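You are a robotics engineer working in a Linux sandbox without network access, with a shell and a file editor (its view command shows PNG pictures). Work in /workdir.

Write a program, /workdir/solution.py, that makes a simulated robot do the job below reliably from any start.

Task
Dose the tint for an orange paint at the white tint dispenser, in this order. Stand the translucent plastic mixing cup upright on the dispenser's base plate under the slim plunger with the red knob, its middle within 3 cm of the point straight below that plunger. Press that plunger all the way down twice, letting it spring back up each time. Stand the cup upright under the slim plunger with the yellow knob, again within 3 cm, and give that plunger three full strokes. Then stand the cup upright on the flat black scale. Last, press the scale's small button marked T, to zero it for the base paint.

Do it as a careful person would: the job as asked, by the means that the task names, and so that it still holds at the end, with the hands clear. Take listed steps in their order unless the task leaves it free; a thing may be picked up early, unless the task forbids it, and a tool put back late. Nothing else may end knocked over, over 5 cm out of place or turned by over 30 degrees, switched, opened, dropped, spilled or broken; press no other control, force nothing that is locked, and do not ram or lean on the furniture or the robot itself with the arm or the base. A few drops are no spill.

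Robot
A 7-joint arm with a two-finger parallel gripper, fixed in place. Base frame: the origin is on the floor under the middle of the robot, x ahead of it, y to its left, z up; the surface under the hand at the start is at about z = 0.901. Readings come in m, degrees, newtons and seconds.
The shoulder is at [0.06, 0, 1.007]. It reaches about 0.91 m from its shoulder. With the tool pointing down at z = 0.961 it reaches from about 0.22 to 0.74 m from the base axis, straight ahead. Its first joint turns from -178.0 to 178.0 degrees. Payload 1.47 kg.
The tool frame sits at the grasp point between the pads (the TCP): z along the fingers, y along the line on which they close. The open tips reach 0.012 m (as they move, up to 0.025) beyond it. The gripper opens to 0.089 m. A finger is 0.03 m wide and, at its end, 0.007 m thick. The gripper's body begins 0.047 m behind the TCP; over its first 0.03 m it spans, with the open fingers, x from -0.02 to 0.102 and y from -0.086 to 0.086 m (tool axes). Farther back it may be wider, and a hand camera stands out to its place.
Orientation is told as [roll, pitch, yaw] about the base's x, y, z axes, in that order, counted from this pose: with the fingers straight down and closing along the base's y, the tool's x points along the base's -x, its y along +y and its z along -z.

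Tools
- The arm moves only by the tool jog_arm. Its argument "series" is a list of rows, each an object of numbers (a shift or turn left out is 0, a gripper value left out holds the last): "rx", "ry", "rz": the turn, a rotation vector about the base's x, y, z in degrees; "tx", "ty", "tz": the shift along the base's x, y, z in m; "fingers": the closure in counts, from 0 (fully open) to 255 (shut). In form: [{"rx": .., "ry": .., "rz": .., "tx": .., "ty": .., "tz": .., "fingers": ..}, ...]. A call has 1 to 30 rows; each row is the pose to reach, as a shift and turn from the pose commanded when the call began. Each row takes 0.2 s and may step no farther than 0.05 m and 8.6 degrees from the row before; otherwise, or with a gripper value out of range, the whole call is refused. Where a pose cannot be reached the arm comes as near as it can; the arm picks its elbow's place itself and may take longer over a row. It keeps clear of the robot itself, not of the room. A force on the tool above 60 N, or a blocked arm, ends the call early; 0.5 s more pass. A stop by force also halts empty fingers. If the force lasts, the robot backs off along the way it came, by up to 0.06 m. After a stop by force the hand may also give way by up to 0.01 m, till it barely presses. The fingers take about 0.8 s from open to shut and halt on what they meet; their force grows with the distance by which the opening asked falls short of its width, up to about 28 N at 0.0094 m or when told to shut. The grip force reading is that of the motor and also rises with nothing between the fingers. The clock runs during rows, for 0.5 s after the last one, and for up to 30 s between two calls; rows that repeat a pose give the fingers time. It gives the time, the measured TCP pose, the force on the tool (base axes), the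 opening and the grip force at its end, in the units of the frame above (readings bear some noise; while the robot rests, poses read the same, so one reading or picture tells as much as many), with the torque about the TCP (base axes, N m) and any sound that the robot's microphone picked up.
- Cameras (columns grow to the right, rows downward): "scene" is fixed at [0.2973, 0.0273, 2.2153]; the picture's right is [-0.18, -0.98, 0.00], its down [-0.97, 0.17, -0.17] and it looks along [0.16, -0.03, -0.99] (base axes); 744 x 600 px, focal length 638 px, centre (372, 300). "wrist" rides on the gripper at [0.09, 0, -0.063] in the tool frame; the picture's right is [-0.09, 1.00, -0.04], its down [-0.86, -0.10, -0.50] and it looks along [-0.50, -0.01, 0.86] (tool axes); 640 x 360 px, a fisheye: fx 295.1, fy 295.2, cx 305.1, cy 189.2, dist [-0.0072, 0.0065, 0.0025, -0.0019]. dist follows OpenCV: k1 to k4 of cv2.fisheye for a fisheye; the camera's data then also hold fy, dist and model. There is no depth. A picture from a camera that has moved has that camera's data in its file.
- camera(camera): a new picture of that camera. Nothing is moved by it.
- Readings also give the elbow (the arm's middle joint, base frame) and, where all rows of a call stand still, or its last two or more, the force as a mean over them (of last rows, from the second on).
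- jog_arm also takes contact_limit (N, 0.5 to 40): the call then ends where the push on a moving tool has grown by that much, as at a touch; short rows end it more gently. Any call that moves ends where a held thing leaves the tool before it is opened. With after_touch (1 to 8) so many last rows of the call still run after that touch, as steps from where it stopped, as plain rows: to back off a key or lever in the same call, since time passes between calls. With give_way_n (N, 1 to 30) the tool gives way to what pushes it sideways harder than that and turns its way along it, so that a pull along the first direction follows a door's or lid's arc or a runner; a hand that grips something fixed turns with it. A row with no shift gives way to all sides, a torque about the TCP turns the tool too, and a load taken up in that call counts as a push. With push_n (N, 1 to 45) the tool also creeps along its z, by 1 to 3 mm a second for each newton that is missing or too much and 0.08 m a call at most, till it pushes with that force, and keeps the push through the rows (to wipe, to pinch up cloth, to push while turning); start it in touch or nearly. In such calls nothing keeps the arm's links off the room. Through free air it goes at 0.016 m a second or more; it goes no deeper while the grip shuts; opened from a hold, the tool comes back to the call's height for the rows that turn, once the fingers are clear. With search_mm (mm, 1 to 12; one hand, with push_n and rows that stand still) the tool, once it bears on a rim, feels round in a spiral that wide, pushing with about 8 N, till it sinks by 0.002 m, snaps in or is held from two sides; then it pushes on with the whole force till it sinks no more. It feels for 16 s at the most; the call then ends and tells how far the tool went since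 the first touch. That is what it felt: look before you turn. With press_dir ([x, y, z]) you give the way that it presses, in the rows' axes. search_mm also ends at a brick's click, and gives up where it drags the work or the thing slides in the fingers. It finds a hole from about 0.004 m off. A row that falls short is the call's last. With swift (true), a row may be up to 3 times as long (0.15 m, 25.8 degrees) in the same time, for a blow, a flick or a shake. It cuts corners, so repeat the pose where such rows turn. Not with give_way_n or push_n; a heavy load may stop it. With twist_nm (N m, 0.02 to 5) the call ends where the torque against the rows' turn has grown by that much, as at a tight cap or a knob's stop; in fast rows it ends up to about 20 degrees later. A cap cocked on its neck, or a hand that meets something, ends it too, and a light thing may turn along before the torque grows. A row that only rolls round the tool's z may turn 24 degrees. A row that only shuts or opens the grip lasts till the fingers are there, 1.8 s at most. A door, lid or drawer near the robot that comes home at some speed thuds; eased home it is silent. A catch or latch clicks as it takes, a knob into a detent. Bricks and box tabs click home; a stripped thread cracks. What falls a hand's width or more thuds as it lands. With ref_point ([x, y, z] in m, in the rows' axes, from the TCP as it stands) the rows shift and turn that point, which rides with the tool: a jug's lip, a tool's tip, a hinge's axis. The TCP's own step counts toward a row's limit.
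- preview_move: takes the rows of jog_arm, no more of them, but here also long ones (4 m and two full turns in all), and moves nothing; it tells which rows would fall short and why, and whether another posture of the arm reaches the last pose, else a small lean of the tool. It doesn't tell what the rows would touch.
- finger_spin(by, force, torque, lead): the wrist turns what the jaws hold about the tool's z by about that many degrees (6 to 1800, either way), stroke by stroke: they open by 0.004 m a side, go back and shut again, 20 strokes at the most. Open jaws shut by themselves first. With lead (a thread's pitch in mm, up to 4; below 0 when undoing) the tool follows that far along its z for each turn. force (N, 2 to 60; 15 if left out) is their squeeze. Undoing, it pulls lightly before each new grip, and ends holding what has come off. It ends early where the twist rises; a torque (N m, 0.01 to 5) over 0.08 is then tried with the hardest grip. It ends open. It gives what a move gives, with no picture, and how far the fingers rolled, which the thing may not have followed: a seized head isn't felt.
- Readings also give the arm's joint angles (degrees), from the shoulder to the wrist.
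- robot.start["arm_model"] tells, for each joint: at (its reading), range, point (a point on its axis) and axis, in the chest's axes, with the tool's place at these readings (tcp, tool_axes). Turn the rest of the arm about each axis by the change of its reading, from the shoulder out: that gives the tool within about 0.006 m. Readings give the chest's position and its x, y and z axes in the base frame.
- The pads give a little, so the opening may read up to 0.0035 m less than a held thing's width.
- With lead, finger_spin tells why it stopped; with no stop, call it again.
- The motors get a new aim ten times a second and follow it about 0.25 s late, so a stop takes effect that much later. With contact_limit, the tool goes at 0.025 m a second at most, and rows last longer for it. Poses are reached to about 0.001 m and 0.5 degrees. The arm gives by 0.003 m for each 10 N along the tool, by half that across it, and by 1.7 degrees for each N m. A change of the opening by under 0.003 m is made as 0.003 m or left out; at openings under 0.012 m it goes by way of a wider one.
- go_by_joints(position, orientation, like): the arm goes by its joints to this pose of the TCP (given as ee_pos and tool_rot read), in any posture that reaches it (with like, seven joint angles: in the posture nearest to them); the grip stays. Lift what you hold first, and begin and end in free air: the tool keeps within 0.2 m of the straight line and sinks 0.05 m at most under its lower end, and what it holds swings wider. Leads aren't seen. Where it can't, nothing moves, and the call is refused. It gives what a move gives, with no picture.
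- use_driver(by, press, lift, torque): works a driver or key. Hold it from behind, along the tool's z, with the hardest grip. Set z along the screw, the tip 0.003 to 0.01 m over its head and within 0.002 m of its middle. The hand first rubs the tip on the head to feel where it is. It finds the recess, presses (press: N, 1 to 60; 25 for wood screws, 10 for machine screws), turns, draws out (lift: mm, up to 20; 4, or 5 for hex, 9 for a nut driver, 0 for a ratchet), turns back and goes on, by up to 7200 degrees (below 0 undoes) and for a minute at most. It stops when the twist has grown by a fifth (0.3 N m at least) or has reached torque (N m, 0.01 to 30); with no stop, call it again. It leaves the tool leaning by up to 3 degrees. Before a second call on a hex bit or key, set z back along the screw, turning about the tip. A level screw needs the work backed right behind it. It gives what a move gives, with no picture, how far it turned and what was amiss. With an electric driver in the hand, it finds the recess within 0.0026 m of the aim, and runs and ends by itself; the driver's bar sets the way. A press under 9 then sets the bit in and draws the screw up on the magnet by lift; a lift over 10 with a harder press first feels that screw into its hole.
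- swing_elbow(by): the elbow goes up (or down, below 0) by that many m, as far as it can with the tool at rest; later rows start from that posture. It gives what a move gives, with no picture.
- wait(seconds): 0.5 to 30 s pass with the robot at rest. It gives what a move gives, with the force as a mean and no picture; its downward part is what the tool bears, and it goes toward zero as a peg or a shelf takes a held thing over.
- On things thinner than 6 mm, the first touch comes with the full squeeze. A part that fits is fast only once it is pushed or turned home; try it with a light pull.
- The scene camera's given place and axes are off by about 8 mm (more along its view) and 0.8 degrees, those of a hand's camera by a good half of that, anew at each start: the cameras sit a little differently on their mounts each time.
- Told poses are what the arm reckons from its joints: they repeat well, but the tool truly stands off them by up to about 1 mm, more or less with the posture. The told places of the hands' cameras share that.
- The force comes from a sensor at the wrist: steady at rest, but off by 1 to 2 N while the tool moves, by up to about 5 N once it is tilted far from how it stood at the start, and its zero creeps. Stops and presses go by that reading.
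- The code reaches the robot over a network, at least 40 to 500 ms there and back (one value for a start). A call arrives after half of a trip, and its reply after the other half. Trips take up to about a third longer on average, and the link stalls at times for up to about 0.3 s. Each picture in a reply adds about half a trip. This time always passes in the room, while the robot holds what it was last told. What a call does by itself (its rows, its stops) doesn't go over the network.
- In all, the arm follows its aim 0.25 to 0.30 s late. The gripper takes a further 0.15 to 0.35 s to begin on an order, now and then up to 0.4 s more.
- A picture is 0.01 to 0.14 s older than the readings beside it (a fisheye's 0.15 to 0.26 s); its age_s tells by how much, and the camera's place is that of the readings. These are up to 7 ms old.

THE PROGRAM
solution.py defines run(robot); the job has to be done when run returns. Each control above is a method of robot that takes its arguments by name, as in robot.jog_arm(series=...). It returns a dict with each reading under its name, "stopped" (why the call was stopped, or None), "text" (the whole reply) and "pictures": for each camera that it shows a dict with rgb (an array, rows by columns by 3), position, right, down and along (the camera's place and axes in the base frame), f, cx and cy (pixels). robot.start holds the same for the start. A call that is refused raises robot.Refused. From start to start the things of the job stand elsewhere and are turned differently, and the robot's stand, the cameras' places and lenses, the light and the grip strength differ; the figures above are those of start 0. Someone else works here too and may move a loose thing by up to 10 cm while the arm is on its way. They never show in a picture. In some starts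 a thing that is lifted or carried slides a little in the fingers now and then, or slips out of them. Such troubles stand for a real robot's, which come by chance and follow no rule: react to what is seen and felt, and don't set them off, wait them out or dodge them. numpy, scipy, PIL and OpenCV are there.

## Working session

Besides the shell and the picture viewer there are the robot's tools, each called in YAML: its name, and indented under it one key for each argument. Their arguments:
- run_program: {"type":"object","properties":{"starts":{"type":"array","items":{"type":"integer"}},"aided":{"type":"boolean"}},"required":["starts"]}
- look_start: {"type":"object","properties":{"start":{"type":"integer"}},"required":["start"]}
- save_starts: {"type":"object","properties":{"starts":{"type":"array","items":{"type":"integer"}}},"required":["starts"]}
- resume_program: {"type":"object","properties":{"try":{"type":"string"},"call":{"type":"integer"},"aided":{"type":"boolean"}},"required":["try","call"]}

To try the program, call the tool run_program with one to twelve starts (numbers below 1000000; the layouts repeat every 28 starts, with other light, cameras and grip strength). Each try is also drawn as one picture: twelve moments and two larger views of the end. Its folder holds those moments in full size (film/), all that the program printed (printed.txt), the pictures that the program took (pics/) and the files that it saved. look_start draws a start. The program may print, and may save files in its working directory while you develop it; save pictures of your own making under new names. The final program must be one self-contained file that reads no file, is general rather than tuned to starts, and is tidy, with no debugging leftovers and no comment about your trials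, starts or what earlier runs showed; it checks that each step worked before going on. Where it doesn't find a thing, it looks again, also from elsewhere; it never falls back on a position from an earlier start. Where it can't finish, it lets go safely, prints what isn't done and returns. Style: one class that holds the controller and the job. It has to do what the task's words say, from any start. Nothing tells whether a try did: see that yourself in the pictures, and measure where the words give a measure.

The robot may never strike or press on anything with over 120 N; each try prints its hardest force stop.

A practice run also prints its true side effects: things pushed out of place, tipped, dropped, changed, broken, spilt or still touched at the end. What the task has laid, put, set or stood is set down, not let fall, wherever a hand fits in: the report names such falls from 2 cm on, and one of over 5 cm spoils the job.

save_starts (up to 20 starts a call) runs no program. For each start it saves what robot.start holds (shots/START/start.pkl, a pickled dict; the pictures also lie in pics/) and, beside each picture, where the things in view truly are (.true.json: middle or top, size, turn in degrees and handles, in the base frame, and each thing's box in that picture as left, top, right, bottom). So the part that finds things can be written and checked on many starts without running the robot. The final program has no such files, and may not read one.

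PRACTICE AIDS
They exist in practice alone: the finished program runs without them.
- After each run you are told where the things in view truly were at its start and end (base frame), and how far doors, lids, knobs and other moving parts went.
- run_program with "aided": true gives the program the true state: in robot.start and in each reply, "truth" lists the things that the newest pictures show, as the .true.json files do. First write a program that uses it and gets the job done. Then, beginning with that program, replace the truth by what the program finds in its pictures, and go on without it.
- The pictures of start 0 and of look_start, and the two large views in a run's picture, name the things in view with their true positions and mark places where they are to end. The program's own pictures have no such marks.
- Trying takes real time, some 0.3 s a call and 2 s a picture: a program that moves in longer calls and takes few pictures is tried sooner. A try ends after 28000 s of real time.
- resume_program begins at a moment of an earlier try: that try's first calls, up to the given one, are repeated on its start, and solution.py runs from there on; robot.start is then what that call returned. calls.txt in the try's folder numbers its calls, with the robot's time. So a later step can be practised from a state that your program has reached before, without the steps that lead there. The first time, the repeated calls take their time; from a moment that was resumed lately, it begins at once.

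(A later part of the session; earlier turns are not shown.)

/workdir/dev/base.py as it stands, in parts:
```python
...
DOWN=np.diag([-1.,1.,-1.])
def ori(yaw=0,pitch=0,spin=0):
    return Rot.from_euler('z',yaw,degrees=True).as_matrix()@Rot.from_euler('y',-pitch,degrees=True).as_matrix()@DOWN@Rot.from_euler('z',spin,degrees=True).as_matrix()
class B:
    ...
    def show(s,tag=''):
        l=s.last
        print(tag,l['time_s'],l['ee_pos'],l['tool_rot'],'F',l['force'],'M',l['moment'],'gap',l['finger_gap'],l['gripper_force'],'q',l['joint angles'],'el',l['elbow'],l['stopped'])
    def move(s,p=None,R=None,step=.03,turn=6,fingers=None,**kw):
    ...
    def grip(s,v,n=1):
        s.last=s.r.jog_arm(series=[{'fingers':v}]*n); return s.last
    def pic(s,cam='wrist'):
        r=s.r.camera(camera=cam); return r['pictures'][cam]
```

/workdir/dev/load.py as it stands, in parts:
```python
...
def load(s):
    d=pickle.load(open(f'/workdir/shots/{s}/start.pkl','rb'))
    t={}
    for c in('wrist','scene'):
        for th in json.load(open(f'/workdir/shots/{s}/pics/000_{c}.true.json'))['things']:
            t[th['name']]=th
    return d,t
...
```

View /workdir/dev/w.png

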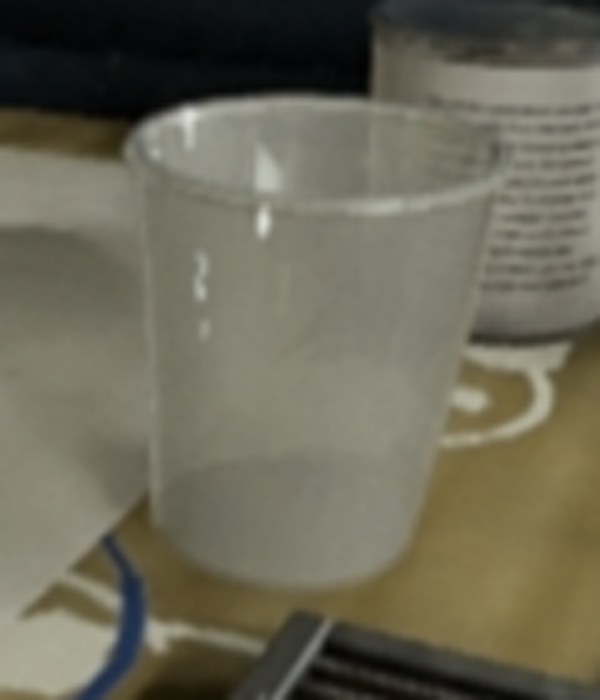

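View /workdir/dev/f.png

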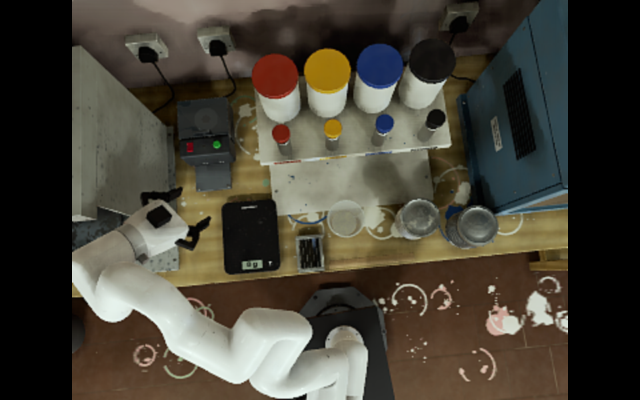

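```bash
cd /workdir/dev; cat > kin.py <<'E'
import numpy as np
from scipy.spatial.transform import Rotation as Rot
from base import ori, DOWN
class Arm:
    def __init__(s,st):
        m=st['arm_model']; s.q0=np.array(m['at']); s.lim=np.array(m['range']); c=np.array(st['chest position'])
        s.P=np.array(m['point'])+c; s.A=np.array(m['axis']); s.A/=np.linalg.norm(s.A,axis=1,keepdims=True); s.t=np.array(m['tcp'])+c; s.R=np.array(m['tool_axes']).T
    def fk(s,q):
        R=np.eye(3); t=np.zeros(3); P=[];A=[]
        Rs=Rot.from_rotvec(s.A*np.radians(q-s.q0)[:,None]).as_matrix()
        for i in range(7):
            P.append(R@s.P[i]+t); A.append(R@s.A[i])
            t=t+R@(s.P[i]-Rs[i]@s.P[i]); R=R@Rs[i]
        return R@s.t+t,R@s.R,np.array(P),np.array(A)
    def jac(s,q):
        p,R,P,A=s.fk(q); return p,R,np.vstack([np.cross(A,p-P).T,A.T])
    def ik(s,q,p1,R1,it=60):
        q=np.array(q,float)
        for _ in range(it):
            p,R,J=s.jac(q); e=np.r_[p1-p,Rot.from_matrix(R1@R.T).as_rotvec()]
            if np.linalg.norm(e)<1e-4: return q
            d=J.T@np.linalg.solve(J@J.T+1e-5*np.eye(6),e); d*=min(1,.15/abs(d).max()); q+=np.degrees(d)
        return None
    def swivel(s,q):
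        p,R,P,A=s.fk(q); w=P[4]-P[0]; w/=np.linalg.norm(w); e=P[3]-P[0]
        up=np.array([0,0,1.]); up-=w*(up@w); up/=np.linalg.norm(up); right=np.cross(w,up)
        return np.degrees(np.arctan2(e@right,e@up))
    def family(s,q,p,R,n=30,step=6):
        out=[q]
        for sg in(1,-1):
            c=q.copy(); prev=None
            for k in range(n):
                nv=np.linalg.svd(s.jac(c)[2])[2][-1]
                if prev is None: nv*=sg*np.sign(nv[2])
                elif nv@prev<0: nv=-nv
                prev=nv; c=s.ik(c+nv*step,p,R)
                if c is None: break
                out=out+[c] if sg>0 else [c]+out
        return out
E
python3 -c "
from kin import *; from load import *
np.set_printoptions(suppress=True,precision=2,linewidth=150)
d,t=load(0); a=Arm(d)
print(a.fk(np.array([83.5, -7.0, -25.3, 107.4, -52.0, 89.6, -75.6]))[0], np.linalg.norm(a.P[3]-a.P[0]),np.linalg.norm(a.P[4]-a.P[3]))
for name,p,R in [('cup .36 off30',[.42,0,1.0],ori(-30,45)),('cup .36 off50',[.42,0,1.0],ori(-50,45)),('place .58 off20',[.64,0,1.01],ori(-20,45)),('press .58 off20',[.64,0,1.30],ori(-20,45)),('press .67 off20',[.73,0,1.30],ori(-20,45)),('T .28 off 30',[.34,0,.94],ori(-30,10))]:
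    q=a.ik(a.q0,np.array(p),R,200); print(name)
    for q in a.family(q,np.array(p),R,n=12,step=12)[::2]:
        if (q>a.lim[:,0]-10).all() and (q<a.lim[:,1]+10).all() and abs(a.swivel(q))<110: print('  ',q.round(),round(a.swivel(q)),a.fk(q)[2][3],a.fk(q)[2][4])
"
```

```text
[0.45 0.25 1.14] 0.2976650970470001 0.3512414269416409
cup .36 off30
   [ 108. -102.  -45.  160. -101.  131.  -87.] 107 [ 0.19 -0.27  0.98] [0.23 0.02 1.18]
   [ 97. -90. -46. 159. -94. 115. -85.] 90 [ 0.13 -0.29  1.04] [0.23 0.02 1.18]
   [ 85. -78. -44. 159. -88. 100. -85.] 73 [ 0.07 -0.28  1.1 ] [0.24 0.02 1.18]
   [ 72. -67. -41. 159. -82.  84. -86.] 57 [ 0.01 -0.25  1.16] [0.23 0.02 1.18]
   [ 58. -58. -34. 160. -76.  70. -89.] 41 [-0.04 -0.21  1.2 ] [0.23 0.02 1.18]
   [ 43. -51. -24. 161. -69.  57. -92.] 27 [-0.07 -0.15  1.23] [0.23 0.02 1.17]
   [ 28. -48. -13. 162. -61.  47. -97.] 14 [-0.1  -0.1   1.24] [0.23 0.03 1.17]
   [  13.  -47.   -2.  163.  -52.   38. -104.] 2 [-0.11 -0.04  1.25] [0.22 0.03 1.16]
   [   0.  -48.   10.  165.  -39.   32. -113.] -10 [-0.12  0.01  1.24] [0.22 0.04 1.15]
   [ -10.  -50.   20.  166.  -24.   28. -123.] -21 [-0.13  0.05  1.23] [0.21 0.05 1.14]
   [ -17.  -54.   30.  167.   -7.   26. -135.] -31 [-0.13  0.09  1.22] [0.21 0.06 1.14]
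cup .36 off50
   [122. -94. -48. 149. -97. 146. -62.] 101 [ 0.25 -0.23  1.02] [0.27 0.07 1.2 ]
   [111. -81. -50. 149. -89. 130. -61.] 85 [ 0.2  -0.25  1.08] [0.27 0.07 1.2 ]
   [ 99. -68. -49. 149. -83. 115. -62.] 68 [ 0.14 -0.25  1.15] [0.27 0.07 1.2 ]
   [ 87. -57. -45. 150. -77. 100. -64.] 51 [ 0.08 -0.23  1.2 ] [0.27 0.07 1.2 ]
   [ 73. -47. -38. 151. -71.  87. -67.] 36 [ 0.03 -0.19  1.24] [0.27 0.07 1.2 ]
   [ 57. -40. -27. 152. -66.  76. -71.] 23 [-0.   -0.14  1.26] [0.26 0.07 1.19]
   [ 40. -37. -15. 152. -60.  67. -75.] 12 [-0.03 -0.1   1.27] [0.26 0.08 1.19]
   [ 24. -35.  -2. 153. -53.  59. -80.] 1 [-0.06 -0.05  1.28] [0.26 0.08 1.18]
   [  8. -37.  12. 154. -45.  52. -86.] -9 [-0.07 -0.01  1.27] [0.25 0.08 1.18]
   [ -7. -40.  24. 156. -35.  46. -93.] -20 [-0.09  0.04  1.26] [0.25 0.09 1.17]
   [ -19.  -45.   35.  157.  -23.   42. -103.] -31 [-0.1   0.09  1.24] [0.24 0.1  1.16]
   [ -28.  -51.   45.  158.   -8.   39. -114.] -42 [-0.1   0.13  1.22] [0.24 0.11 1.15]
place .58 off20
   [  16.   -1.  -15.  126.  -53.   18. -114.] 0 [ 0.11 -0.    1.3 ] [0.43 0.   1.16]
   [  33.   -1.  -32.  126.  -54.   18. -113.] 0 [ 0.11 -0.    1.3 ] [0.43 0.   1.16]
   [  50.   -1.  -49.  126.  -54.   18. -113.] 1 [ 0.11 -0.    1.3 ] [0.43 0.   1.16]
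   [  67.   -2.  -66.  126.  -55.   19. -112.] 2 [ 0.11 -0.01  1.3 ] [0.43 0.   1.16]
   [  83.   -4.  -82.  126.  -59.   21. -110.] 4 [ 0.11 -0.02  1.3 ] [ 0.43 -0.    1.17]
   [  92.  -13.  -87.  124.  -70.   29. -104.] 14 [ 0.11 -0.06  1.29] [ 0.44 -0.01  1.17]
   [  96.  -28.  -84.  123.  -82.   42. -100.] 30 [ 0.12 -0.13  1.27] [ 0.44 -0.01  1.18]
   [ 99. -43. -80. 123. -92.  56. -99.] 48 [ 0.14 -0.18  1.23] [ 0.44 -0.01  1.18]
   [ 103.  -59.  -76.  123. -101.   71. -101.] 65 [ 0.17 -0.23  1.17] [ 0.44 -0.01  1.17]
   [ 108.  -74.  -71.  124. -110.   85. -104.] 82 [ 0.19 -0.25  1.1 ] [ 0.44 -0.01  1.17]
   [ 114.  -89.  -65.  125. -119.   98. -109.] 99 [ 0.22 -0.25  1.03] [ 0.44 -0.    1.17]
press .58 off20
   [ 133.  -60.  -47.   81. -106.  111. -128.] 100 [ 0.25 -0.15  1.18] [0.42 0.01 1.44]
   [ 124.  -51.  -55.   81.  -92.  100. -127.] 82 [ 0.21 -0.15  1.21] [0.43 0.01 1.44]
   [ 115.  -40.  -63.   81.  -77.   89. -127.] 64 [ 0.18 -0.14  1.25] [0.42 0.01 1.44]
   [ 106.  -29.  -68.   82.  -63.   78. -131.] 45 [ 0.14 -0.11  1.27] [0.42 0.02 1.44]
   [  96.  -19.  -71.   83.  -48.   69. -136.] 28 [ 0.12 -0.07  1.29] [0.42 0.02 1.44]
   [  81.  -10.  -66.   84.  -36.   63. -142.] 14 [ 0.1  -0.04  1.3 ] [0.42 0.03 1.43]
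   [  64.   -6.  -53.   85.  -29.   60. -145.] 8 [ 0.1  -0.02  1.3 ] [0.42 0.03 1.43]
   [  46.   -5.  -37.   85.  -26.   59. -147.] 4 [ 0.1  -0.01  1.3 ] [0.42 0.04 1.43]
   [  28.   -4.  -21.   85.  -24.   59. -148.] 2 [ 0.09 -0.    1.3 ] [0.42 0.04 1.43]
   [  11.   -4.   -5.   85.  -22.   58. -149.] 0 [0.09 0.   1.3 ] [0.42 0.04 1.43]
   [  -6.   -4.   12.   86.  -20.   58. -150.] -1 [0.09 0.01 1.3 ] [0.42 0.04 1.43]
press .67 off20
   [ 175.  -18. -165.   59.  -26.   64. -149.] 6 [0.2  0.   1.27] [0.51 0.04 1.43]
   [ 163.  -20. -147.   58.  -35.   66. -146.] 15 [ 0.2  -0.01  1.27] [0.51 0.04 1.43]
   [ 153.  -23. -129.   58.  -45.   70. -143.] 25 [ 0.21 -0.03  1.26] [0.51 0.03 1.43]
   [ 146.  -29. -111.   57.  -58.   75. -140.] 38 [ 0.22 -0.05  1.25] [0.51 0.03 1.43]
   [ 143.  -36.  -95.   56.  -72.   82. -137.] 54 [ 0.23 -0.06  1.24] [0.51 0.02 1.44]
   [ 144.  -44.  -81.   55.  -87.   89. -136.] 71 [ 0.25 -0.08  1.22] [0.51 0.02 1.44]
   [ 147.  -52.  -67.   55. -103.   98. -137.] 89 [ 0.27 -0.08  1.2 ] [0.51 0.02 1.44]
   [ 152.  -59.  -54.   56. -119.  105. -139.] 106 [ 0.29 -0.08  1.18] [0.51 0.03 1.43]
T .28 off 30
   [  93. -101.  -48.  153.  -67.  119.  -85.] 108 [ 0.11 -0.29  0.99] [ 0.27 -0.05  1.18]
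   [ 82. -88. -50. 154. -62. 105. -91.] 91 [ 0.06 -0.29  1.05] [ 0.26 -0.04  1.18]
   [ 70. -76. -48. 156. -56.  91. -98.] 73 [ 0.   -0.27  1.11] [ 0.26 -0.04  1.18]
   [  58.  -64.  -43.  157.  -48.   79. -106.] 56 [-0.04 -0.23  1.17] [ 0.25 -0.03  1.18]
   [  45.  -56.  -35.  159.  -39.   70. -115.] 40 [-0.07 -0.17  1.21] [ 0.24 -0.02  1.18]
   [  31.  -50.  -24.  160.  -29.   63. -124.] 26 [-0.1  -0.12  1.23] [ 0.24 -0.01  1.18]
   [  17.  -47.  -12.  161.  -18.   59. -134.] 13 [-0.11 -0.06  1.24] [ 0.23 -0.    1.17]
   [   3.  -46.    0.  161.   -6.   57. -143.] 0 [-0.11 -0.01  1.25] [0.23 0.01 1.17]
   [ -10.  -47.   13.  161.    5.   57. -153.] -13 [-0.12  0.04  1.24] [0.23 0.02 1.17]
   [ -23.  -50.   25.  161.   17.   59. -163.] -27 [-0.11  0.1   1.23] [0.23 0.04 1.17]
```

```bash
cd /workdir; cat dev/base.py > solution.py; cat >> solution.py <<'E'
def run(robot):
    b=B(robot)
    T={t['name']:t for t in robot.start['truth']}
    def cupt():
        r=robot.camera(camera='wrist')
        for t in r['truth']:
            if t['name']=='mixing cup': print('   CUP',t); return np.array(t['centre'])
    cup=np.array(T['mixing cup']['centre']); z0=T['mixing cup']['foot_top_z'][0]
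    red=np.array(T['red tint plunger']['handles'][0])
    bear=lambda p:np.degrees(np.arctan2(p[1],p[0]-.06))
    def pinch(c,z,head,pitch=45):
        a=np.array([np.cos(np.radians(head)),np.sin(np.radians(head)),0]); l=np.array([-a[1],a[0],0])
        R=Rot.from_rotvec(a*5,degrees=True).as_matrix()@ori(head,pitch)
        return np.r_[c[:2],z+.11-.008]-.0485*l,R
    Z=np.array([0,0,1.])
    p,R=pinch(cup,z0,bear(cup)-35)
    b.grip(255); b.show('shut empty'); b.grip(255,5); b.show('shut empty'); cupt()
    b.move(p+.15*Z-.05*R[:,2],R,fingers=140); b.show('over'); cupt()
    b.move(p+.06*Z,R); b.show('pre'); cupt()
    b.move(p,contact_limit=4); b.show('in'); cupt()
    b.grip(215); b.show('215')
    b.grip(255); b.show('shut'); print(b.last['text']); cupt()
    b.grip(255,5); b.show('shut')
    b.move(p+.025*Z,step=.01); b.show('lift'); cupt()
    p2,R2=pinch(red,z0+.011,bear(red)-30)
    b.move(p2+.014*Z,R2,step=.02); b.show('carry'); cupt(); b.pic('scene')
    b.move(p2-.01*Z,step=.003,contact_limit=3); b.show('down'); cupt()
    b.grip(140); b.show('open'); cupt()
    b.move(p2-.07*R2[:,2],step=.02); b.show('out'); cupt()
    b.move(p2-.2*R2[:,2],step=.02); b.show('out'); cupt()
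    R3=ori(bear(red)-25,45)
    tip=lambda R:R@np.array([.015,0,.025])
    b.move(red+.04*Z-tip(R3)-[.1,0,0],R3,fingers=255); b.show('up'); cupt()
    b.move(red+.02*Z-tip(R3)); b.show('above'); cupt()
    b.move(red-.01*Z-tip(R3),step=.002,contact_limit=2); b.show('touch')
    for i in range(16):
        b.move(b.p-.002*Z); l=b.last
        print(i,b.p.round(4),l['ee_pos'],l['force'],[t['now'] for t in l['truth'] if t['name']=='red tint plunger'],l.get('sound'),l['stopped'])
        if l['force'][2]>45 or l['stopped']: break
    print(l['text']); cupt()
    b.move(red+.02*Z-tip(R3),step=.01); b.show('above'); cupt()
E
```

```text
(no output)
```

run_program:
  starts: [0]
  aided: true

```text
start 0: the program ran to its end; ended at 54 s after 50 calls; force stops 0; side effects: tinter red was pressed out of turn; picture: runs/004_start0/film.png
truly, at the start (base frame, m): mixing cup middle [0.442, -0.064, 0.957], turned 91.0 degrees; tint dispenser stand top [0.626, -0.114, 0.913], turned -94.0 degrees; red tint plunger middle [0.63, 0.067, 1.271], slid to -0.0 (shut 0.0, open 0.016); yellow tint plunger middle [0.62, -0.053, 1.271], slid to -0.0 (shut 0.0, open 0.016); paint scale pan top [0.468, 0.224, 0.919], turned -95.0 degrees; paint scale tare button middle [0.36, 0.179, 0.92], slid to -0.0 (shut 0.0, open 0.002); air vent cover middle [0.368, 0.057, 0.911], turned 176.0 degrees; blue tint plunger middle [0.611, -0.173, 1.271], slid to -0.0 (shut 0.0, open 0.016); paddle stick middle [0.314, -0.124, 0.904], turned -94.0 degrees; paint tin lid middle [0.407, -0.272, 1.011], turned -46.0 degrees; paint scale middle [0.45, 0.226, 0.91], turned -95.0 degrees; white base tin middle [0.407, -0.272, 0.955], turned -46.0 degrees; black tint plunger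 middle [0.602, -0.292, 1.271], slid to -0.0 (shut 0.0, open 0.016)
truly, at the end (base frame, m): mixing cup middle [0.632, 0.062, 0.969], turned 109.0 degrees; tint dispenser stand top [0.626, -0.114, 0.913], turned -94.0 degrees; red tint plunger middle [0.63, 0.067, 1.271], slid to -0.0 (shut 0.0, open 0.016); yellow tint plunger middle [0.62, -0.053, 1.271], slid to -0.0 (shut 0.0, open 0.016); paint scale tare button middle [0.36, 0.179, 0.92], slid to -0.0 (shut 0.0, open 0.002); blue tint plunger middle [0.611, -0.173, 1.271], slid to -0.0 (shut 0.0, open 0.016); black tint plunger middle [0.602, -0.292, 1.271], slid to -0.0 (shut 0.0, open 0.016); label printer plug middle [0.941, 0.203, 1.155], turned -94.0 degrees; label printer print button middle [0.726, 0.27, 1.007], slid to -0.0 (shut 0.0, open 0.004); label printer power switch middle [0.733, 0.35, 1.004], turned to -12.0 degrees (shut -12.0, open 12.0)
truly, parts that move: red tint plunger slides from 0 (shut) to 16 (open) mm: -0 at the start, -0 to 16 on the way, -0 at the end; yellow tint plunger slides from 0 (shut) to 16 (open) mm: -0 at the start, -0 to -0 on the way, -0 at the end; paint scale tare button slides from 0 (shut) to 2 (open) mm: -0 at the start, -0 to -0 on the way, -0 at the end; blue tint plunger slides from 0 (shut) to 16 (open) mm: -0 at the start, -0 to -0 on the way, -0 at the end; black tint plunger slides from 0 (shut) to 16 (open) mm: -0 at the start, -0 to -0 on the way, -0 at the end; label printer print button slides from 0 (shut) to 4 (open) mm: -0 at the start, -0 to -0 on the way, -0 at the end; label printer power switch turns from -12 (shut) to 12 (open) degrees: -12 at the start, -12 to -12 on the way, -12 at the end; label printer lid turns from 0 (shut) to 100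 (open) degrees: -0 at the start, -0 to -0 on the way, -0 at the end
, 72.6, -131.0] el [0.1198, -0.056, 1.293] stopped in row 15: the force on the tool changed by as much as was asked; the commanded pose now lies on the row's line, as far along as the tool got
0 [0.6227 0.0693 1.3043] [0.6227, 0.069, 1.3052] [0.6, 0.1, 2.8] [0.004] None None
1 [0.6227 0.0693 1.3023] [0.6228, 0.0692, 1.303] [0.5, -0.9, 4.1] [0.0059] None None
2 [0.6227 0.0693 1.3003] [0.6225, 0.0693, 1.3017] [0.4, -1.2, 4.6] [0.0072] None None
3 [0.6227 0.0693 1.2983] [0.6224, 0.0692, 1.2998] [0.4, -0.8, 5.4] [0.009] None None
4 [0.6227 0.0693 1.2963] [0.6226, 0.0691, 1.2988] [0.5, -0.8, 6.1] [0.01] None None
5 [0.6227 0.0693 1.2943] [0.6227, 0.0693, 1.2975] [0.6, -0.8, 6.9] [0.0115] None None
6 [0.6227 0.0693 1.2923] [0.6226, 0.0691, 1.2958] [1.0, -1.1, 7.9] [0.0128] None None
7 [0.6227 0.0693 1.2903] [0.6226, 0.069, 1.2941] [1.4, -1.2, 8.7] [0.0147] None None
8 [0.6227 0.0693 1.2883] [0.6224, 0.0691, 1.2927] [1.6, -1.1, 9.3] [0.0159] None None
9 [0.6227 0.0693 1.2863] [0.6223, 0.0691, 1.2925] [1.5, -0.9, 12.3] [0.016] None None
10 [0.6227 0.0693 1.2843] [0.6223, 0.0691, 1.2925] [-0.8, -1.3, 15.5] [0.016] None None
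11 [0.6227 0.0693 1.2823] [0.6222, 0.0691, 1.2924] [-0.7, -1.3, 18.4] [0.016] None None
12 [0.6227 0.0693 1.2803] [0.6221, 0.0692, 1.2923] [-0.5, -1.7, 21.3] [0.016] None None
13 [0.6227 0.0693 1.2783] [0.622, 0.0691, 1.2923] [-0.1, -2.1, 24.5] [0.016] None None
14 [0.6227 0.0693 1.2763] [0.6219, 0.0691, 1.2922] [0.3, -2.4, 26.2] [0.016] None None
15 [0.6227 0.0693 1.2743] [0.622, 0.0691, 1.2922] [0.5, -2.6, 29.1] [0.016] None None
time_s: 51.6
ee_pos: [0.622, 0.0691, 1.2922]
tool_rot: [1.0, -46.6, -19.0]
force: [0.5, -2.6, 29.1]
moment: [-0.04, -0.16, 0.06]
finger_gap: 0.0
gripper_force: 21.5
joint angles: [96.0, -19.5, -62.9, 87.9, -53.0, 69.9, -127.4]
elbow: [0.1138, -0.0699, 1.291]
joints allow a turn about the tool's z of: [310.0, -50.0]
chest position: [-0.0006, -0.0001, 1.0068]
chest axes: [[1.0, 0.0, 0.0006], [0.0, 1.0, 0.0002], [-0.0006, -0.0002, 1.0]]
   CUP {'name': 'mixing cup', 'centre': [0.632, 0.062, 0.969], 'size': [0.104, 0.104, 0.11], 'yaw': 109.0, 'tilt': 0, 'foot_top_z': [0.913, 1.024]}
above 53.8 [0.6235, 0.0684, 1.3288] [-0.1, -44.9, -18.2] F [-0.4, -0.2, 0.0] M [0.05, -0.04, 0.05] gap 0.0 19.3 q [106.1, -13.5, -75.3, 76.3, -45.2, 74.3, -134.9] el [0.1239, -0.0391, 1.2949] None
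   CUP {'name': 'mixing cup', 'centre': [0.632, 0.062, 0.969], 'size': [0.104, 0.104, 0.11], 'yaw': 109.0, 'tilt': 0, 'foot_top_z': [0.913, 1.024]}
```

```bash
cd /workdir; cat > dev/mont.py <<'E'
import cv2,glob,sys,numpy as np
def mont(ims,cols=3,out='/workdir/dev/w.png',scale=1):
    ims=list(ims); h,w=ims[0].shape[:2]
    ims=[cv2.resize(i,(int(w*scale),int(h*scale)),interpolation=cv2.INTER_AREA) for i in ims]
    while len(ims)%cols: ims.append(np.zeros_like(ims[0]))
    cv2.imwrite(out,np.vstack([np.hstack(ims[i:i+cols]) for i in range(0,len(ims),cols)]))
if __name__=='__main__':
    f=sorted(glob.glob(sys.argv[1]+'/pics/*'+sys.argv[2]+'.png')); f=eval('f['+sys.argv[3]+']') if ':' in sys.argv[3] else [f[int(i)] for i in sys.argv[3].split(',')]
    ims=[]
    for x in f:
        im=cv2.imread(x)
        if 'wrist' in x: im=im[::-1,::-1].copy()
        cv2.putText(im,x.split('/')[-1][:3],(5,20),0,.7,(0,255,0),2); ims.append(im)
    mont(ims,int(sys.argv[4]) if len(sys.argv)>4 else 3,scale=float(sys.argv[5]) if len(sys.argv)>5 else 1)
E
head -31 runs/004_start0/printed.txt | sed "s/'name': 'mixing cup', //; s/'size': .0.104, 0.104, 0.11., //" | grep -v -E "^(chest|joint|elbow|time_s|ee_pos|tool_rot|force|moment)"; sed -n 32,46p runs/004_start0/printed.txt | sed "s/'name': 'mixing cup', //; s/'size': .0.104, 0.104, 0.11., //"; python3 dev/mont.py runs/004_start0 wrist 2,3,4,6,7,10,11,12,14
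```

```text
shut empty 2.0 [0.3265, 0.0199, 1.2292] [-0.1, 0.0, -0.1] F [0.0, 0.1, 0.0] M [-0.01, 0.0, 0.0] gap 0.0 20.6 q [77.9, -45.1, -31.6, 98.3, -25.4, 119.8, -138.7] el [0.0498, -0.1781, 1.2451] None
shut empty 3.8 [0.3265, 0.0199, 1.2292] [-0.1, 0.0, -0.1] F [0.0, 0.0, 0.0] M [0.01, -0.01, 0.0] gap 0.0 20.0 q [77.9, -45.1, -31.6, 98.3, -25.4, 119.8, -138.7] el [0.0498, -0.1781, 1.2451] None
   CUP {'centre': [0.442, -0.064, 0.957], 'yaw': 91.0, 'tilt': 0, 'foot_top_z': [0.901, 1.012]}
over 6.8 [0.3808, -0.0757, 1.1883] [7.3, -44.7, -49.6] F [-0.2, -0.3, 0.3] M [0.07, 0.01, 0.07] gap 0.04 0.1 q [54.7, -62.0, -18.5, 135.5, -61.4, 93.8, -99.5] el [-0.0619, -0.2021, 1.1881] None
   CUP {'centre': [0.442, -0.064, 0.957], 'yaw': 91.0, 'tilt': 0, 'foot_top_z': [0.901, 1.012]}
pre 8.7 [0.4074, -0.0985, 1.0625] [7.2, -44.6, -49.5] F [0.0, -0.2, -0.1] M [0.04, 0.01, 0.05] gap 0.04 0.1 q [52.3, -68.6, -33.1, 153.7, -74.9, 82.0, -92.4] el [-0.074, -0.2211, 1.1548] None
   CUP {'centre': [0.442, -0.064, 0.957], 'yaw': 91.0, 'tilt': 0, 'foot_top_z': [0.901, 1.012]}
in 12.0 [0.4076, -0.0984, 1.0027] [7.2, -44.7, -49.5] F [0.4, -0.3, 0.0] M [0.05, 0.05, 0.03] gap 0.04 0.1 q [50.0, -69.3, -40.2, 161.5, -82.6, 76.7, -87.3] el [-0.0809, -0.221, 1.1481] None
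   CUP {'centre': [0.442, -0.064, 0.957], 'yaw': 91.0, 'tilt': 0, 'foot_top_z': [0.901, 1.012]}
215 13.7 [0.4076, -0.0983, 1.0026] [7.2, -44.7, -49.5] F [0.3, -0.5, 0.2] M [0.09, 0.06, 0.06] gap 0.014 0.0 q [50.0, -69.3, -40.1, 161.5, -82.6, 76.7, -87.3] el [-0.0809, -0.221, 1.1481] None
shut 15.0 [0.4076, -0.0983, 1.0026] [7.2, -44.7, -49.4] F [0.3, -0.4, 0.1] M [0.06, 0.05, 0.05] gap 0.0097 28.1 q [50.0, -69.3, -40.1, 161.5, -82.6, 76.7, -87.3] el [-0.0809, -0.221, 1.1481] None
mean force: [0.24, -0.44, 0.1]
finger_gap: 0.0097
gripper_force: 28.1
   CUP {'centre': [0.442, -0.068, 0.957], 'yaw': 88.0, 'tilt': 0, 'foot_top_z': [0.901, 1.012]}
shut 16.9 [0.4076, -0.0983, 1.0026] [7.2, -44.7, -49.5] F [0.2, -0.4, 0.1] M [0.07, 0.04, 0.05] gap 0.0097 27.6 q [50.0, -69.3, -40.1, 161.5, -82.6, 76.7, -87.3] el [-0.0809, -0.221, 1.1481] None
lift 18.2 [0.408, -0.0983, 1.028] [7.2, -44.7, -49.4] F [-0.2, -0.2, -0.7] M [0.0, -0.05, 0.04] gap 0.0097 27.8 q [51.1, -69.4, -37.0, 158.4, -79.2, 79.1, -89.5] el [-0.0781, -0.2219, 1.149] None
   CUP {'centre': [0.442, -0.068, 0.982], 'yaw': 88.0, 'tilt': 0, 'foot_top_z': [0.927, 1.037]}
carry 21.5 [0.6117, 0.0224, 1.0281] [7.1, -44.6, -28.3] F [-0.2, -0.1, 0.1] M [0.04, 0.01, 0.05] gap 0.0097 27.7 q [92.7, -40.3, -72.0, 127.3, -87.3, 55.4, -92.5] el [0.1181, -0.1751, 1.241] None
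   CUP {'centre': [0.632, 0.063, 0.982], 'yaw': 109.0, 'tilt': 0, 'foot_top_z': [0.926, 1.037]}
down 24.1 [0.6111, 0.0229, 1.0145] [7.2, -44.8, -28.4] F [-0.3, -0.8, 0.3] M [0.1, -0.03, 0.11] gap 0.0097 28.0 q [93.1, -39.8, -73.8, 128.5, -89.2, 53.8, -90.5] el [0.1199, -0.1731, 1.242] stopped in row 7: the force on the tool changed by as much as was asked; the commanded pose now lies on the row's line, as far along as the tool got
   CUP {'centre': [0.632, 0.064, 0.969], 'yaw': 109.0, 'tilt': 0, 'foot_top_z': [0.913, 1.024]}
open 25.6 [0.6109, 0.022, 1.0144] [7.3, -44.8, -28.4] F [-0.3, -0.6, -0.2] M [0.09, -0.03, 0.1] gap 0.0405 0.0 q [92.9, -39.9, -73.7, 128.5, -89.2, 53.8, -90.6] el [0.1191, -0.1741, 1.241] None
   CUP {'centre': [0.632, 0.062, 0.969], 'yaw': 109.0, 'tilt': 0, 'foot_top_z': [0.913, 1.024]}
out 27.3 [0.5635, 0.0369, 1.0629] [7.3, -44.8, -28.4] F [-0.2, -0.7, 0.5] M [0.11, 0.04, 0.1] gap 0.0405 0.1 q [83.5, -44.1, -57.0, 132.7, -82.1, 62.1, -93.7] el [0.083, -0.1868, 1.2369] None
   CUP {'centre': [0.632, 0.062, 0.969], 'yaw': 109.0, 'tilt': 0, 'foot_top_z': [0.913, 1.024]}
out 29.6 [0.4756, 0.0666, 1.155] [7.3, -44.8, -28.4] F [-0.1, -0.1, 0.2] M [0.05, 0.03, 0.04] gap 0.0405 0.1 q [77.8, -50.2, -33.2, 132.1, -68.4, 79.2, -97.6] el [0.0469, -0.199, 1.228] None
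   CUP {'centre': [0.632, 0.062, 0.969], 'yaw': 109.0, 'tilt': 0, 'foot_top_z': [0.913, 1.024]}
up 31.9 [0.5228, 0.0695, 1.3499] [0.1, -44.8, -18.4] F [0.0, -0.5, 0.5] M [0.09, 0.05, 0.06] gap 0.0 19.4 q [88.9, -28.4, -39.3, 86.7, -58.3, 90.3, -125.8] el [0.0909, -0.104, 1.2841] None
   CUP {'centre': [0.632, 0.062, 0.969], 'yaw': 109.0, 'tilt': 0, 'foot_top_z': [0.913, 1.024]}
above 33.6 [0.6225, 0.0682, 1.3291] [0.1, -44.9, -18.5] F [-0.3, -0.3, 0.2] M [0.07, 0.0, 0.08] gap 0.0 19.2 q [106.3, -14.0, -74.9, 76.3, -45.9, 74.8, -134.4] el [0.1252, -0.0409, 1.2951] None
   CUP {'centre': [0.632, 0.062, 0.969], 'yaw': 109.0, 'tilt': 0, 'foot_top_z': [0.913, 1.024]}
touch 37.5 [0.6227, 0.0693, 1.3063] [0.2, -45.0, -18.5] F [-0.2, -0.3, 2.0] M [0.07, 0.02, 0.08] gap 0.0 22.0 q [100.6, -16.8, -68.2, 82.4, -49.2, 72.6, -131.0] el [0.1198, -0.056, 1.293] stopped in row 15: the force on the tool changed by as much as was asked; the commanded pose now lies on the row's line, as far along as the tool got
0 [0.6227 0.0693 1.3043] [0.6227, 0.069, 1.3052] [0.6, 0.1, 2.8] [0.004] None None
1 [0.6227 0.0693 1.3023] [0.6228, 0.0692, 1.303] [0.5, -0.9, 4.1] [0.0059] None None
2 [0.6227 0.0693 1.3003] [0.6225, 0.0693, 1.3017] [0.4, -1.2, 4.6] [0.0072] None None
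```

View /workdir/dev/w.png

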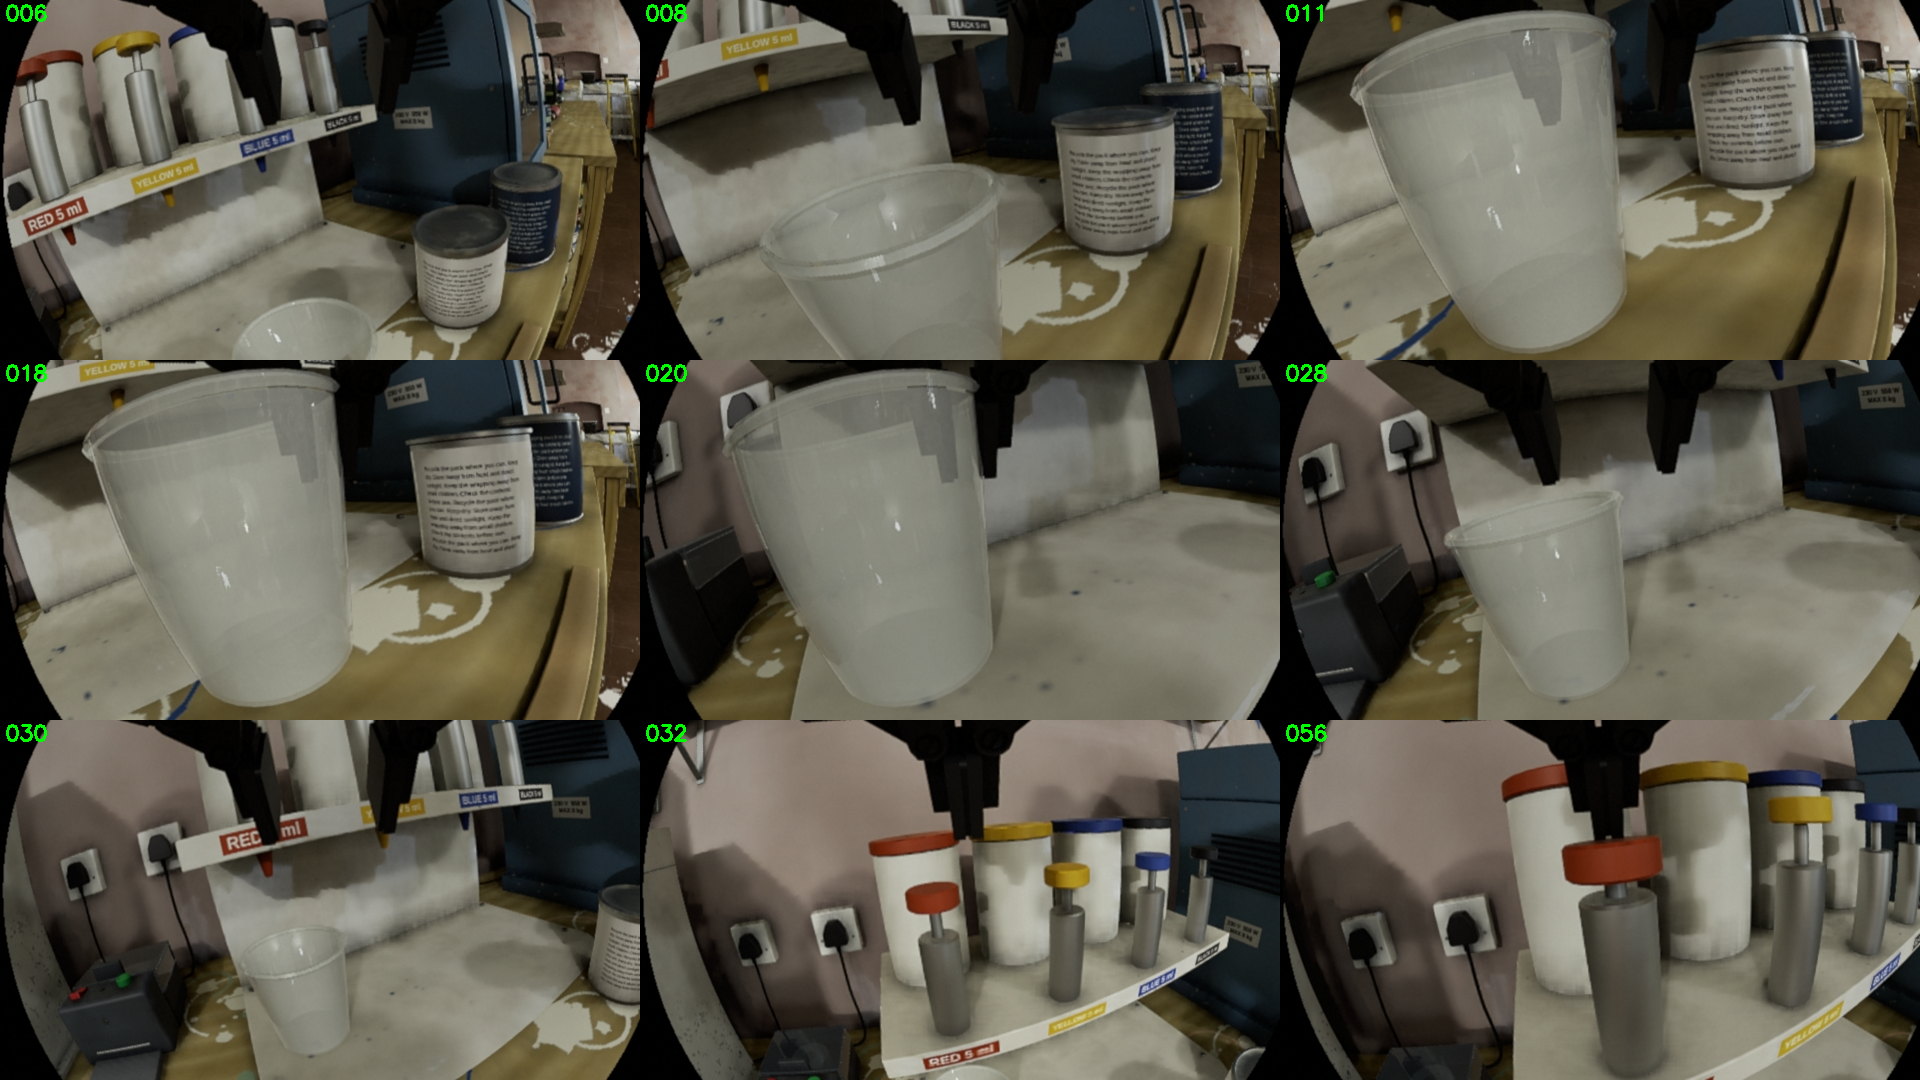

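```bash
cd /workdir; cat dev/base.py > solution.py; cat >> solution.py <<'E'
def run(robot):
    b=B(robot)
    T={t['name']:t for t in robot.start['truth']}
    def cupt(tag=''):
        r=robot.camera(camera='wrist')
        for t in r['truth']:
            T[t['name']]=t
            if t['name']=='mixing cup': print('   CUP',tag,t['centre'],t['tilt'])
        return np.array(T['mixing cup']['centre'])
    z0=T['mixing cup']['foot_top_z'][0]
    red=np.array(T['red tint plunger']['handles'][0]); yel=np.array(T['yellow tint plunger']['handles'][0])
    v=red-yel; face=np.degrees(np.arctan2(-v[0],v[1]))
    bear=lambda p:np.degrees(np.arctan2(p[1],p[0]-.06))
    def pinch(c,z,head,pitch=45):
        a=np.array([np.cos(np.radians(head)),np.sin(np.radians(head)),0]); l=np.array([-a[1],a[0],0])
        R=Rot.from_rotvec(a*5,degrees=True).as_matrix()@ori(head,pitch)
        return np.r_[c[:2],z+.11-.008]-.046*l,R
    Z=np.array([0,0,1.])
    def carry(goal,zg,hg):
        cup=np.array(T['mixing cup']['centre']); z=T['mixing cup']['foot_top_z'][0]
        p,R=pinch(cup,z,bear(cup)-30)
        b.move(p-.16*R[:,2],R,fingers=140); b.show('over'); cup=cupt()
        p,R=pinch(cup,z,bear(cup)-30)
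        b.move(p-.08*R[:,2],R); cup=cupt()
        p,R=pinch(cup,z,bear(cup)-30)
        b.move(p-.07*R[:,2],R)
        b.move(p,contact_limit=4); b.show('in')
        b.grip(255); b.show('shut')
        b.move(p+.025*Z,step=.01); cupt('lift')
        p2,R2=pinch(goal,zg,hg)
        b.move(p2+.014*Z,R2,step=.02); b.show('carry'); cupt()
        b.move(p2-.01*Z,step=.003,contact_limit=3); b.show('down')
        b.grip(140)
        b.move(p2-.18*R2[:,2],step=.02); cupt('out')
    tip=lambda R:R@np.array([.015,0,.025])
    def press(k,n,name):
        R3=ori(bear(k)-25,45); back=-.12*np.array([np.cos(np.radians(face)),np.sin(np.radians(face)),0])
        b.move(k+.03*Z-tip(R3)+back,R3,fingers=255); cupt()
        b.move(k+.015*Z-tip(R3)); b.show('above')
        for i in range(n):
            b.move(k-.032*Z-tip(R3),step=.006); b.show('press'); print([t['now'] for t in b.last['truth'] if t['name']==name])
            b.move(k+.015*Z-tip(R3),step=.01)
        b.move(k+.03*Z-tip(R3)+back)
    carry(red,z0+.012,bear(red)-30)
    press(red,2,'red tint plunger')
    carry(yel,z0+.012,bear(yel)-25)
    press(yel,3,'yellow tint plunger')
    pan=np.array(T['paint scale pan']['top'])
    carry(pan,pan[2],bear(pan)-20)
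    t=np.array(T['paint scale tare button']['handles'][0])
    R=ori(bear(t)-25,10)
    b.move(t+.17*Z-tip(R),R,fingers=255); cupt()
    b.move(t+.07*Z-tip(R),R); cupt()
    b.move(t+.01*Z-tip(R),R); cupt()
    for i in range(14):
        b.move(b.p-.0015*Z); l=b.last
        print(i,b.p.round(4),l['ee_pos'],l['force'],[t['now'] for t in l['truth'] if 'tare' in t['name']],l.get('sound'),l['stopped'])
        if l['force'][2]>20 or l['stopped']: break
    print(l['text'])
    b.move(t+.15*Z-tip(R),R); cupt()
E
```

```text
(no output)
```

run_program:
  starts: [0]
  aided: true

```text
start 0: the program ran to its end; ended at 115 s after 85 calls; force stops 0; side effects: none; picture: runs/005_start0/film.png
truly, at the start (base frame, m): mixing cup middle [0.442, -0.064, 0.957], turned 91.0 degrees; tint dispenser stand top [0.626, -0.114, 0.913], turned -94.0 degrees; red tint plunger middle [0.63, 0.067, 1.271], slid to -0.0 (shut 0.0, open 0.016); yellow tint plunger middle [0.62, -0.053, 1.271], slid to -0.0 (shut 0.0, open 0.016); paint scale pan top [0.468, 0.224, 0.919], turned -95.0 degrees; paint scale tare button middle [0.36, 0.179, 0.92], slid to -0.0 (shut 0.0, open 0.002); air vent cover middle [0.368, 0.057, 0.911], turned 176.0 degrees; blue tint plunger middle [0.611, -0.173, 1.271], slid to -0.0 (shut 0.0, open 0.016); paddle stick middle [0.314, -0.124, 0.904], turned -94.0 degrees; paint tin lid middle [0.407, -0.272, 1.011], turned -46.0 degrees; paint scale middle [0.45, 0.226, 0.91], turned -95.0 degrees; white base tin middle [0.407, -0.272, 0.955], turned -46.0 degrees; black tint plunger middle [0.602, -0.292, 1.271], slid to -0.0 (shut 0.0, open 0.016)
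truly, at the end (base frame, m): mixing cup middle [0.471, 0.224, 0.975], turned 135.0 degrees; tint dispenser stand top [0.626, -0.114, 0.913], turned -94.0 degrees; red tint plunger middle [0.63, 0.067, 1.271], slid to -0.0 (shut 0.0, open 0.016); yellow tint plunger middle [0.62, -0.053, 1.271], slid to -0.0 (shut 0.0, open 0.016); paint scale pan top [0.469, 0.224, 0.919], turned -95.0 degrees; paint scale tare button middle [0.36, 0.179, 0.92], slid to -0.0 (shut 0.0, open 0.002); paint scale middle [0.451, 0.226, 0.91], turned -95.0 degrees; air vent cover middle [0.368, 0.057, 0.911], turned 176.0 degrees; paddle stick middle [0.314, -0.124, 0.904], turned -94.0 degrees; label printer print button middle [0.726, 0.27, 1.007], slid to -0.0 (shut 0.0, open 0.004); label printer power switch middle [0.733, 0.35, 1.004], turned to -12.0 degrees (shut -12.0, open 12.0)
truly, parts that move: red tint plunger slides from 0 (shut) to 16 (open) mm: -0 at the start, -0 to 16 on the way, -0 at the end; yellow tint plunger slides from 0 (shut) to 16 (open) mm: -0 at the start, -0 to 16 on the way, -0 at the end; paint scale tare button slides from 0 (shut) to 2 (open) mm: -0 at the start, -0 to 2 on the way, -0 at the end; blue tint plunger slides from 0 (shut) to 16 (open) mm: -0 at the start, -0 to -0 on the way, -0 at the end; black tint plunger slides from 0 (shut) to 16 (open) mm: -0 at the start, -0 to -0 on the way, -0 at the end; label printer print button slides from 0 (shut) to 4 (open) mm: -0 at the start, -0 to -0 on the way, -0 at the end; label printer power switch turns from -12 (shut) to 12 (open) degrees: -12 at the start, -12 to -12 on the way, -12 at the end; label printer lid turns from 0 (shut) to 100 (open) degrees: -0 at the start, -0 to -0 on the way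, -0 at the end
.05, -0.03, 0.04] gap 0.0099 27.9 q [76.9, -37.1, -71.3, 130.2, -87.3, 51.5, -90.1] el [0.0719, -0.171, 1.2509] None
   CUP lift [0.624, -0.057, 0.993] 0
carry 88.5 [0.474, 0.1787, 1.0347] [6.9, -44.9, 3.6] F [-0.3, -0.4, 0.3] M [0.04, 0.06, 0.08] gap 0.0099 28.1 q [82.4, -48.6, -49.0, 147.2, -79.4, 45.9, -106.1] el [0.0731, -0.1999, 1.2273] None
   CUP  [0.47, 0.224, 0.988] 0
down 90.8 [0.475, 0.178, 1.0209] [7.3, -45.0, 3.4] F [-0.2, -0.6, 1.1] M [0.12, 0.05, 0.08] gap 0.0099 27.9 q [82.7, -48.2, -51.1, 148.4, -82.3, 44.3, -104.0] el [0.075, -0.2001, 1.227] stopped in row 8: the force on the tool changed by as much as was asked; the commanded pose now lies on the row's line, as far along as the tool got
   CUP out [0.471, 0.224, 0.975] 0
   CUP  [0.471, 0.224, 0.975] 0
   CUP  [0.471, 0.224, 0.975] 0
   CUP  [0.471, 0.224, 0.975] 0
0 [0.3704 0.1801 0.9577] [0.3705, 0.1804, 0.958] [-0.5, 0.0, 0.1] [-0.0] None None
1 [0.3704 0.1801 0.9562] [0.3699, 0.1803, 0.9558] [-0.2, 0.1, 0.1] [-0.0] None None
2 [0.3704 0.1801 0.9547] [0.3702, 0.1803, 0.9548] [-0.2, -0.1, 0.3] [-0.0] None None
3 [0.3704 0.1801 0.9532] [0.3701, 0.1798, 0.9537] [0.1, -0.3, 0.1] [-0.0] None None
4 [0.3704 0.1801 0.9517] [0.3701, 0.1805, 0.9515] [0.2, 0.1, 0.0] [-0.0] None None
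5 [0.3704 0.1801 0.9502] [0.3704, 0.1802, 0.9505] [0.0, 0.1, 0.1] [-0.0] None None
6 [0.3704 0.1801 0.9487] [0.3702, 0.1804, 0.9487] [0.0, 0.0, -0.2] [-0.0] None None
7 [0.3704 0.1801 0.9472] [0.3703, 0.1806, 0.9481] [0.1, 0.5, 1.6] [0.0] None None
8 [0.3704 0.1801 0.9457] [0.3702, 0.1801, 0.9469] [-0.1, 0.3, 2.9] [0.001] None None
9 [0.3704 0.1801 0.9442] [0.37, 0.1801, 0.946] [-0.6, 0.0, 4.2] [0.0018] None None
10 [0.3704 0.1801 0.9427] [0.37, 0.1801, 0.9457] [-1.2, -0.4, 6.4] [0.002] None None
11 [0.3704 0.1801 0.9412] [0.37, 0.1801, 0.9456] [-2.0, -1.3, 8.8] [0.002] None None
12 [0.3704 0.1801 0.9397] [0.3702, 0.1803, 0.9455] [-3.2, -2.0, 13.5] [0.002] None None
13 [0.3704 0.1801 0.9382] [0.3705, 0.1804, 0.9455] [-1.7, -0.9, 11.4] [0.002] None None
time_s: 112.5
ee_pos: [0.3705, 0.1804, 0.9455]
tool_rot: [-0.1, -9.6, 6.0]
force: [-1.7, -0.9, 11.4]
moment: [-0.02, 0.19, 0.03]
finger_gap: 0.0
gripper_force: 21.8
joint angles: [86.3, -40.3, -47.8, 145.8, -40.1, 61.9, -122.7]
elbow: [0.0879, -0.1649, 1.2528]
joints allow a turn about the tool's z of: [350.0, -70.0]
chest position: [-0.0004, -0.0001, 1.0068]
chest axes: [[1.0, 0.0, 0.0003], [0.0, 1.0, 0.0001], [-0.0003, -0.0001, 1.0]]
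   CUP  [0.471, 0.224, 0.975] 0
```

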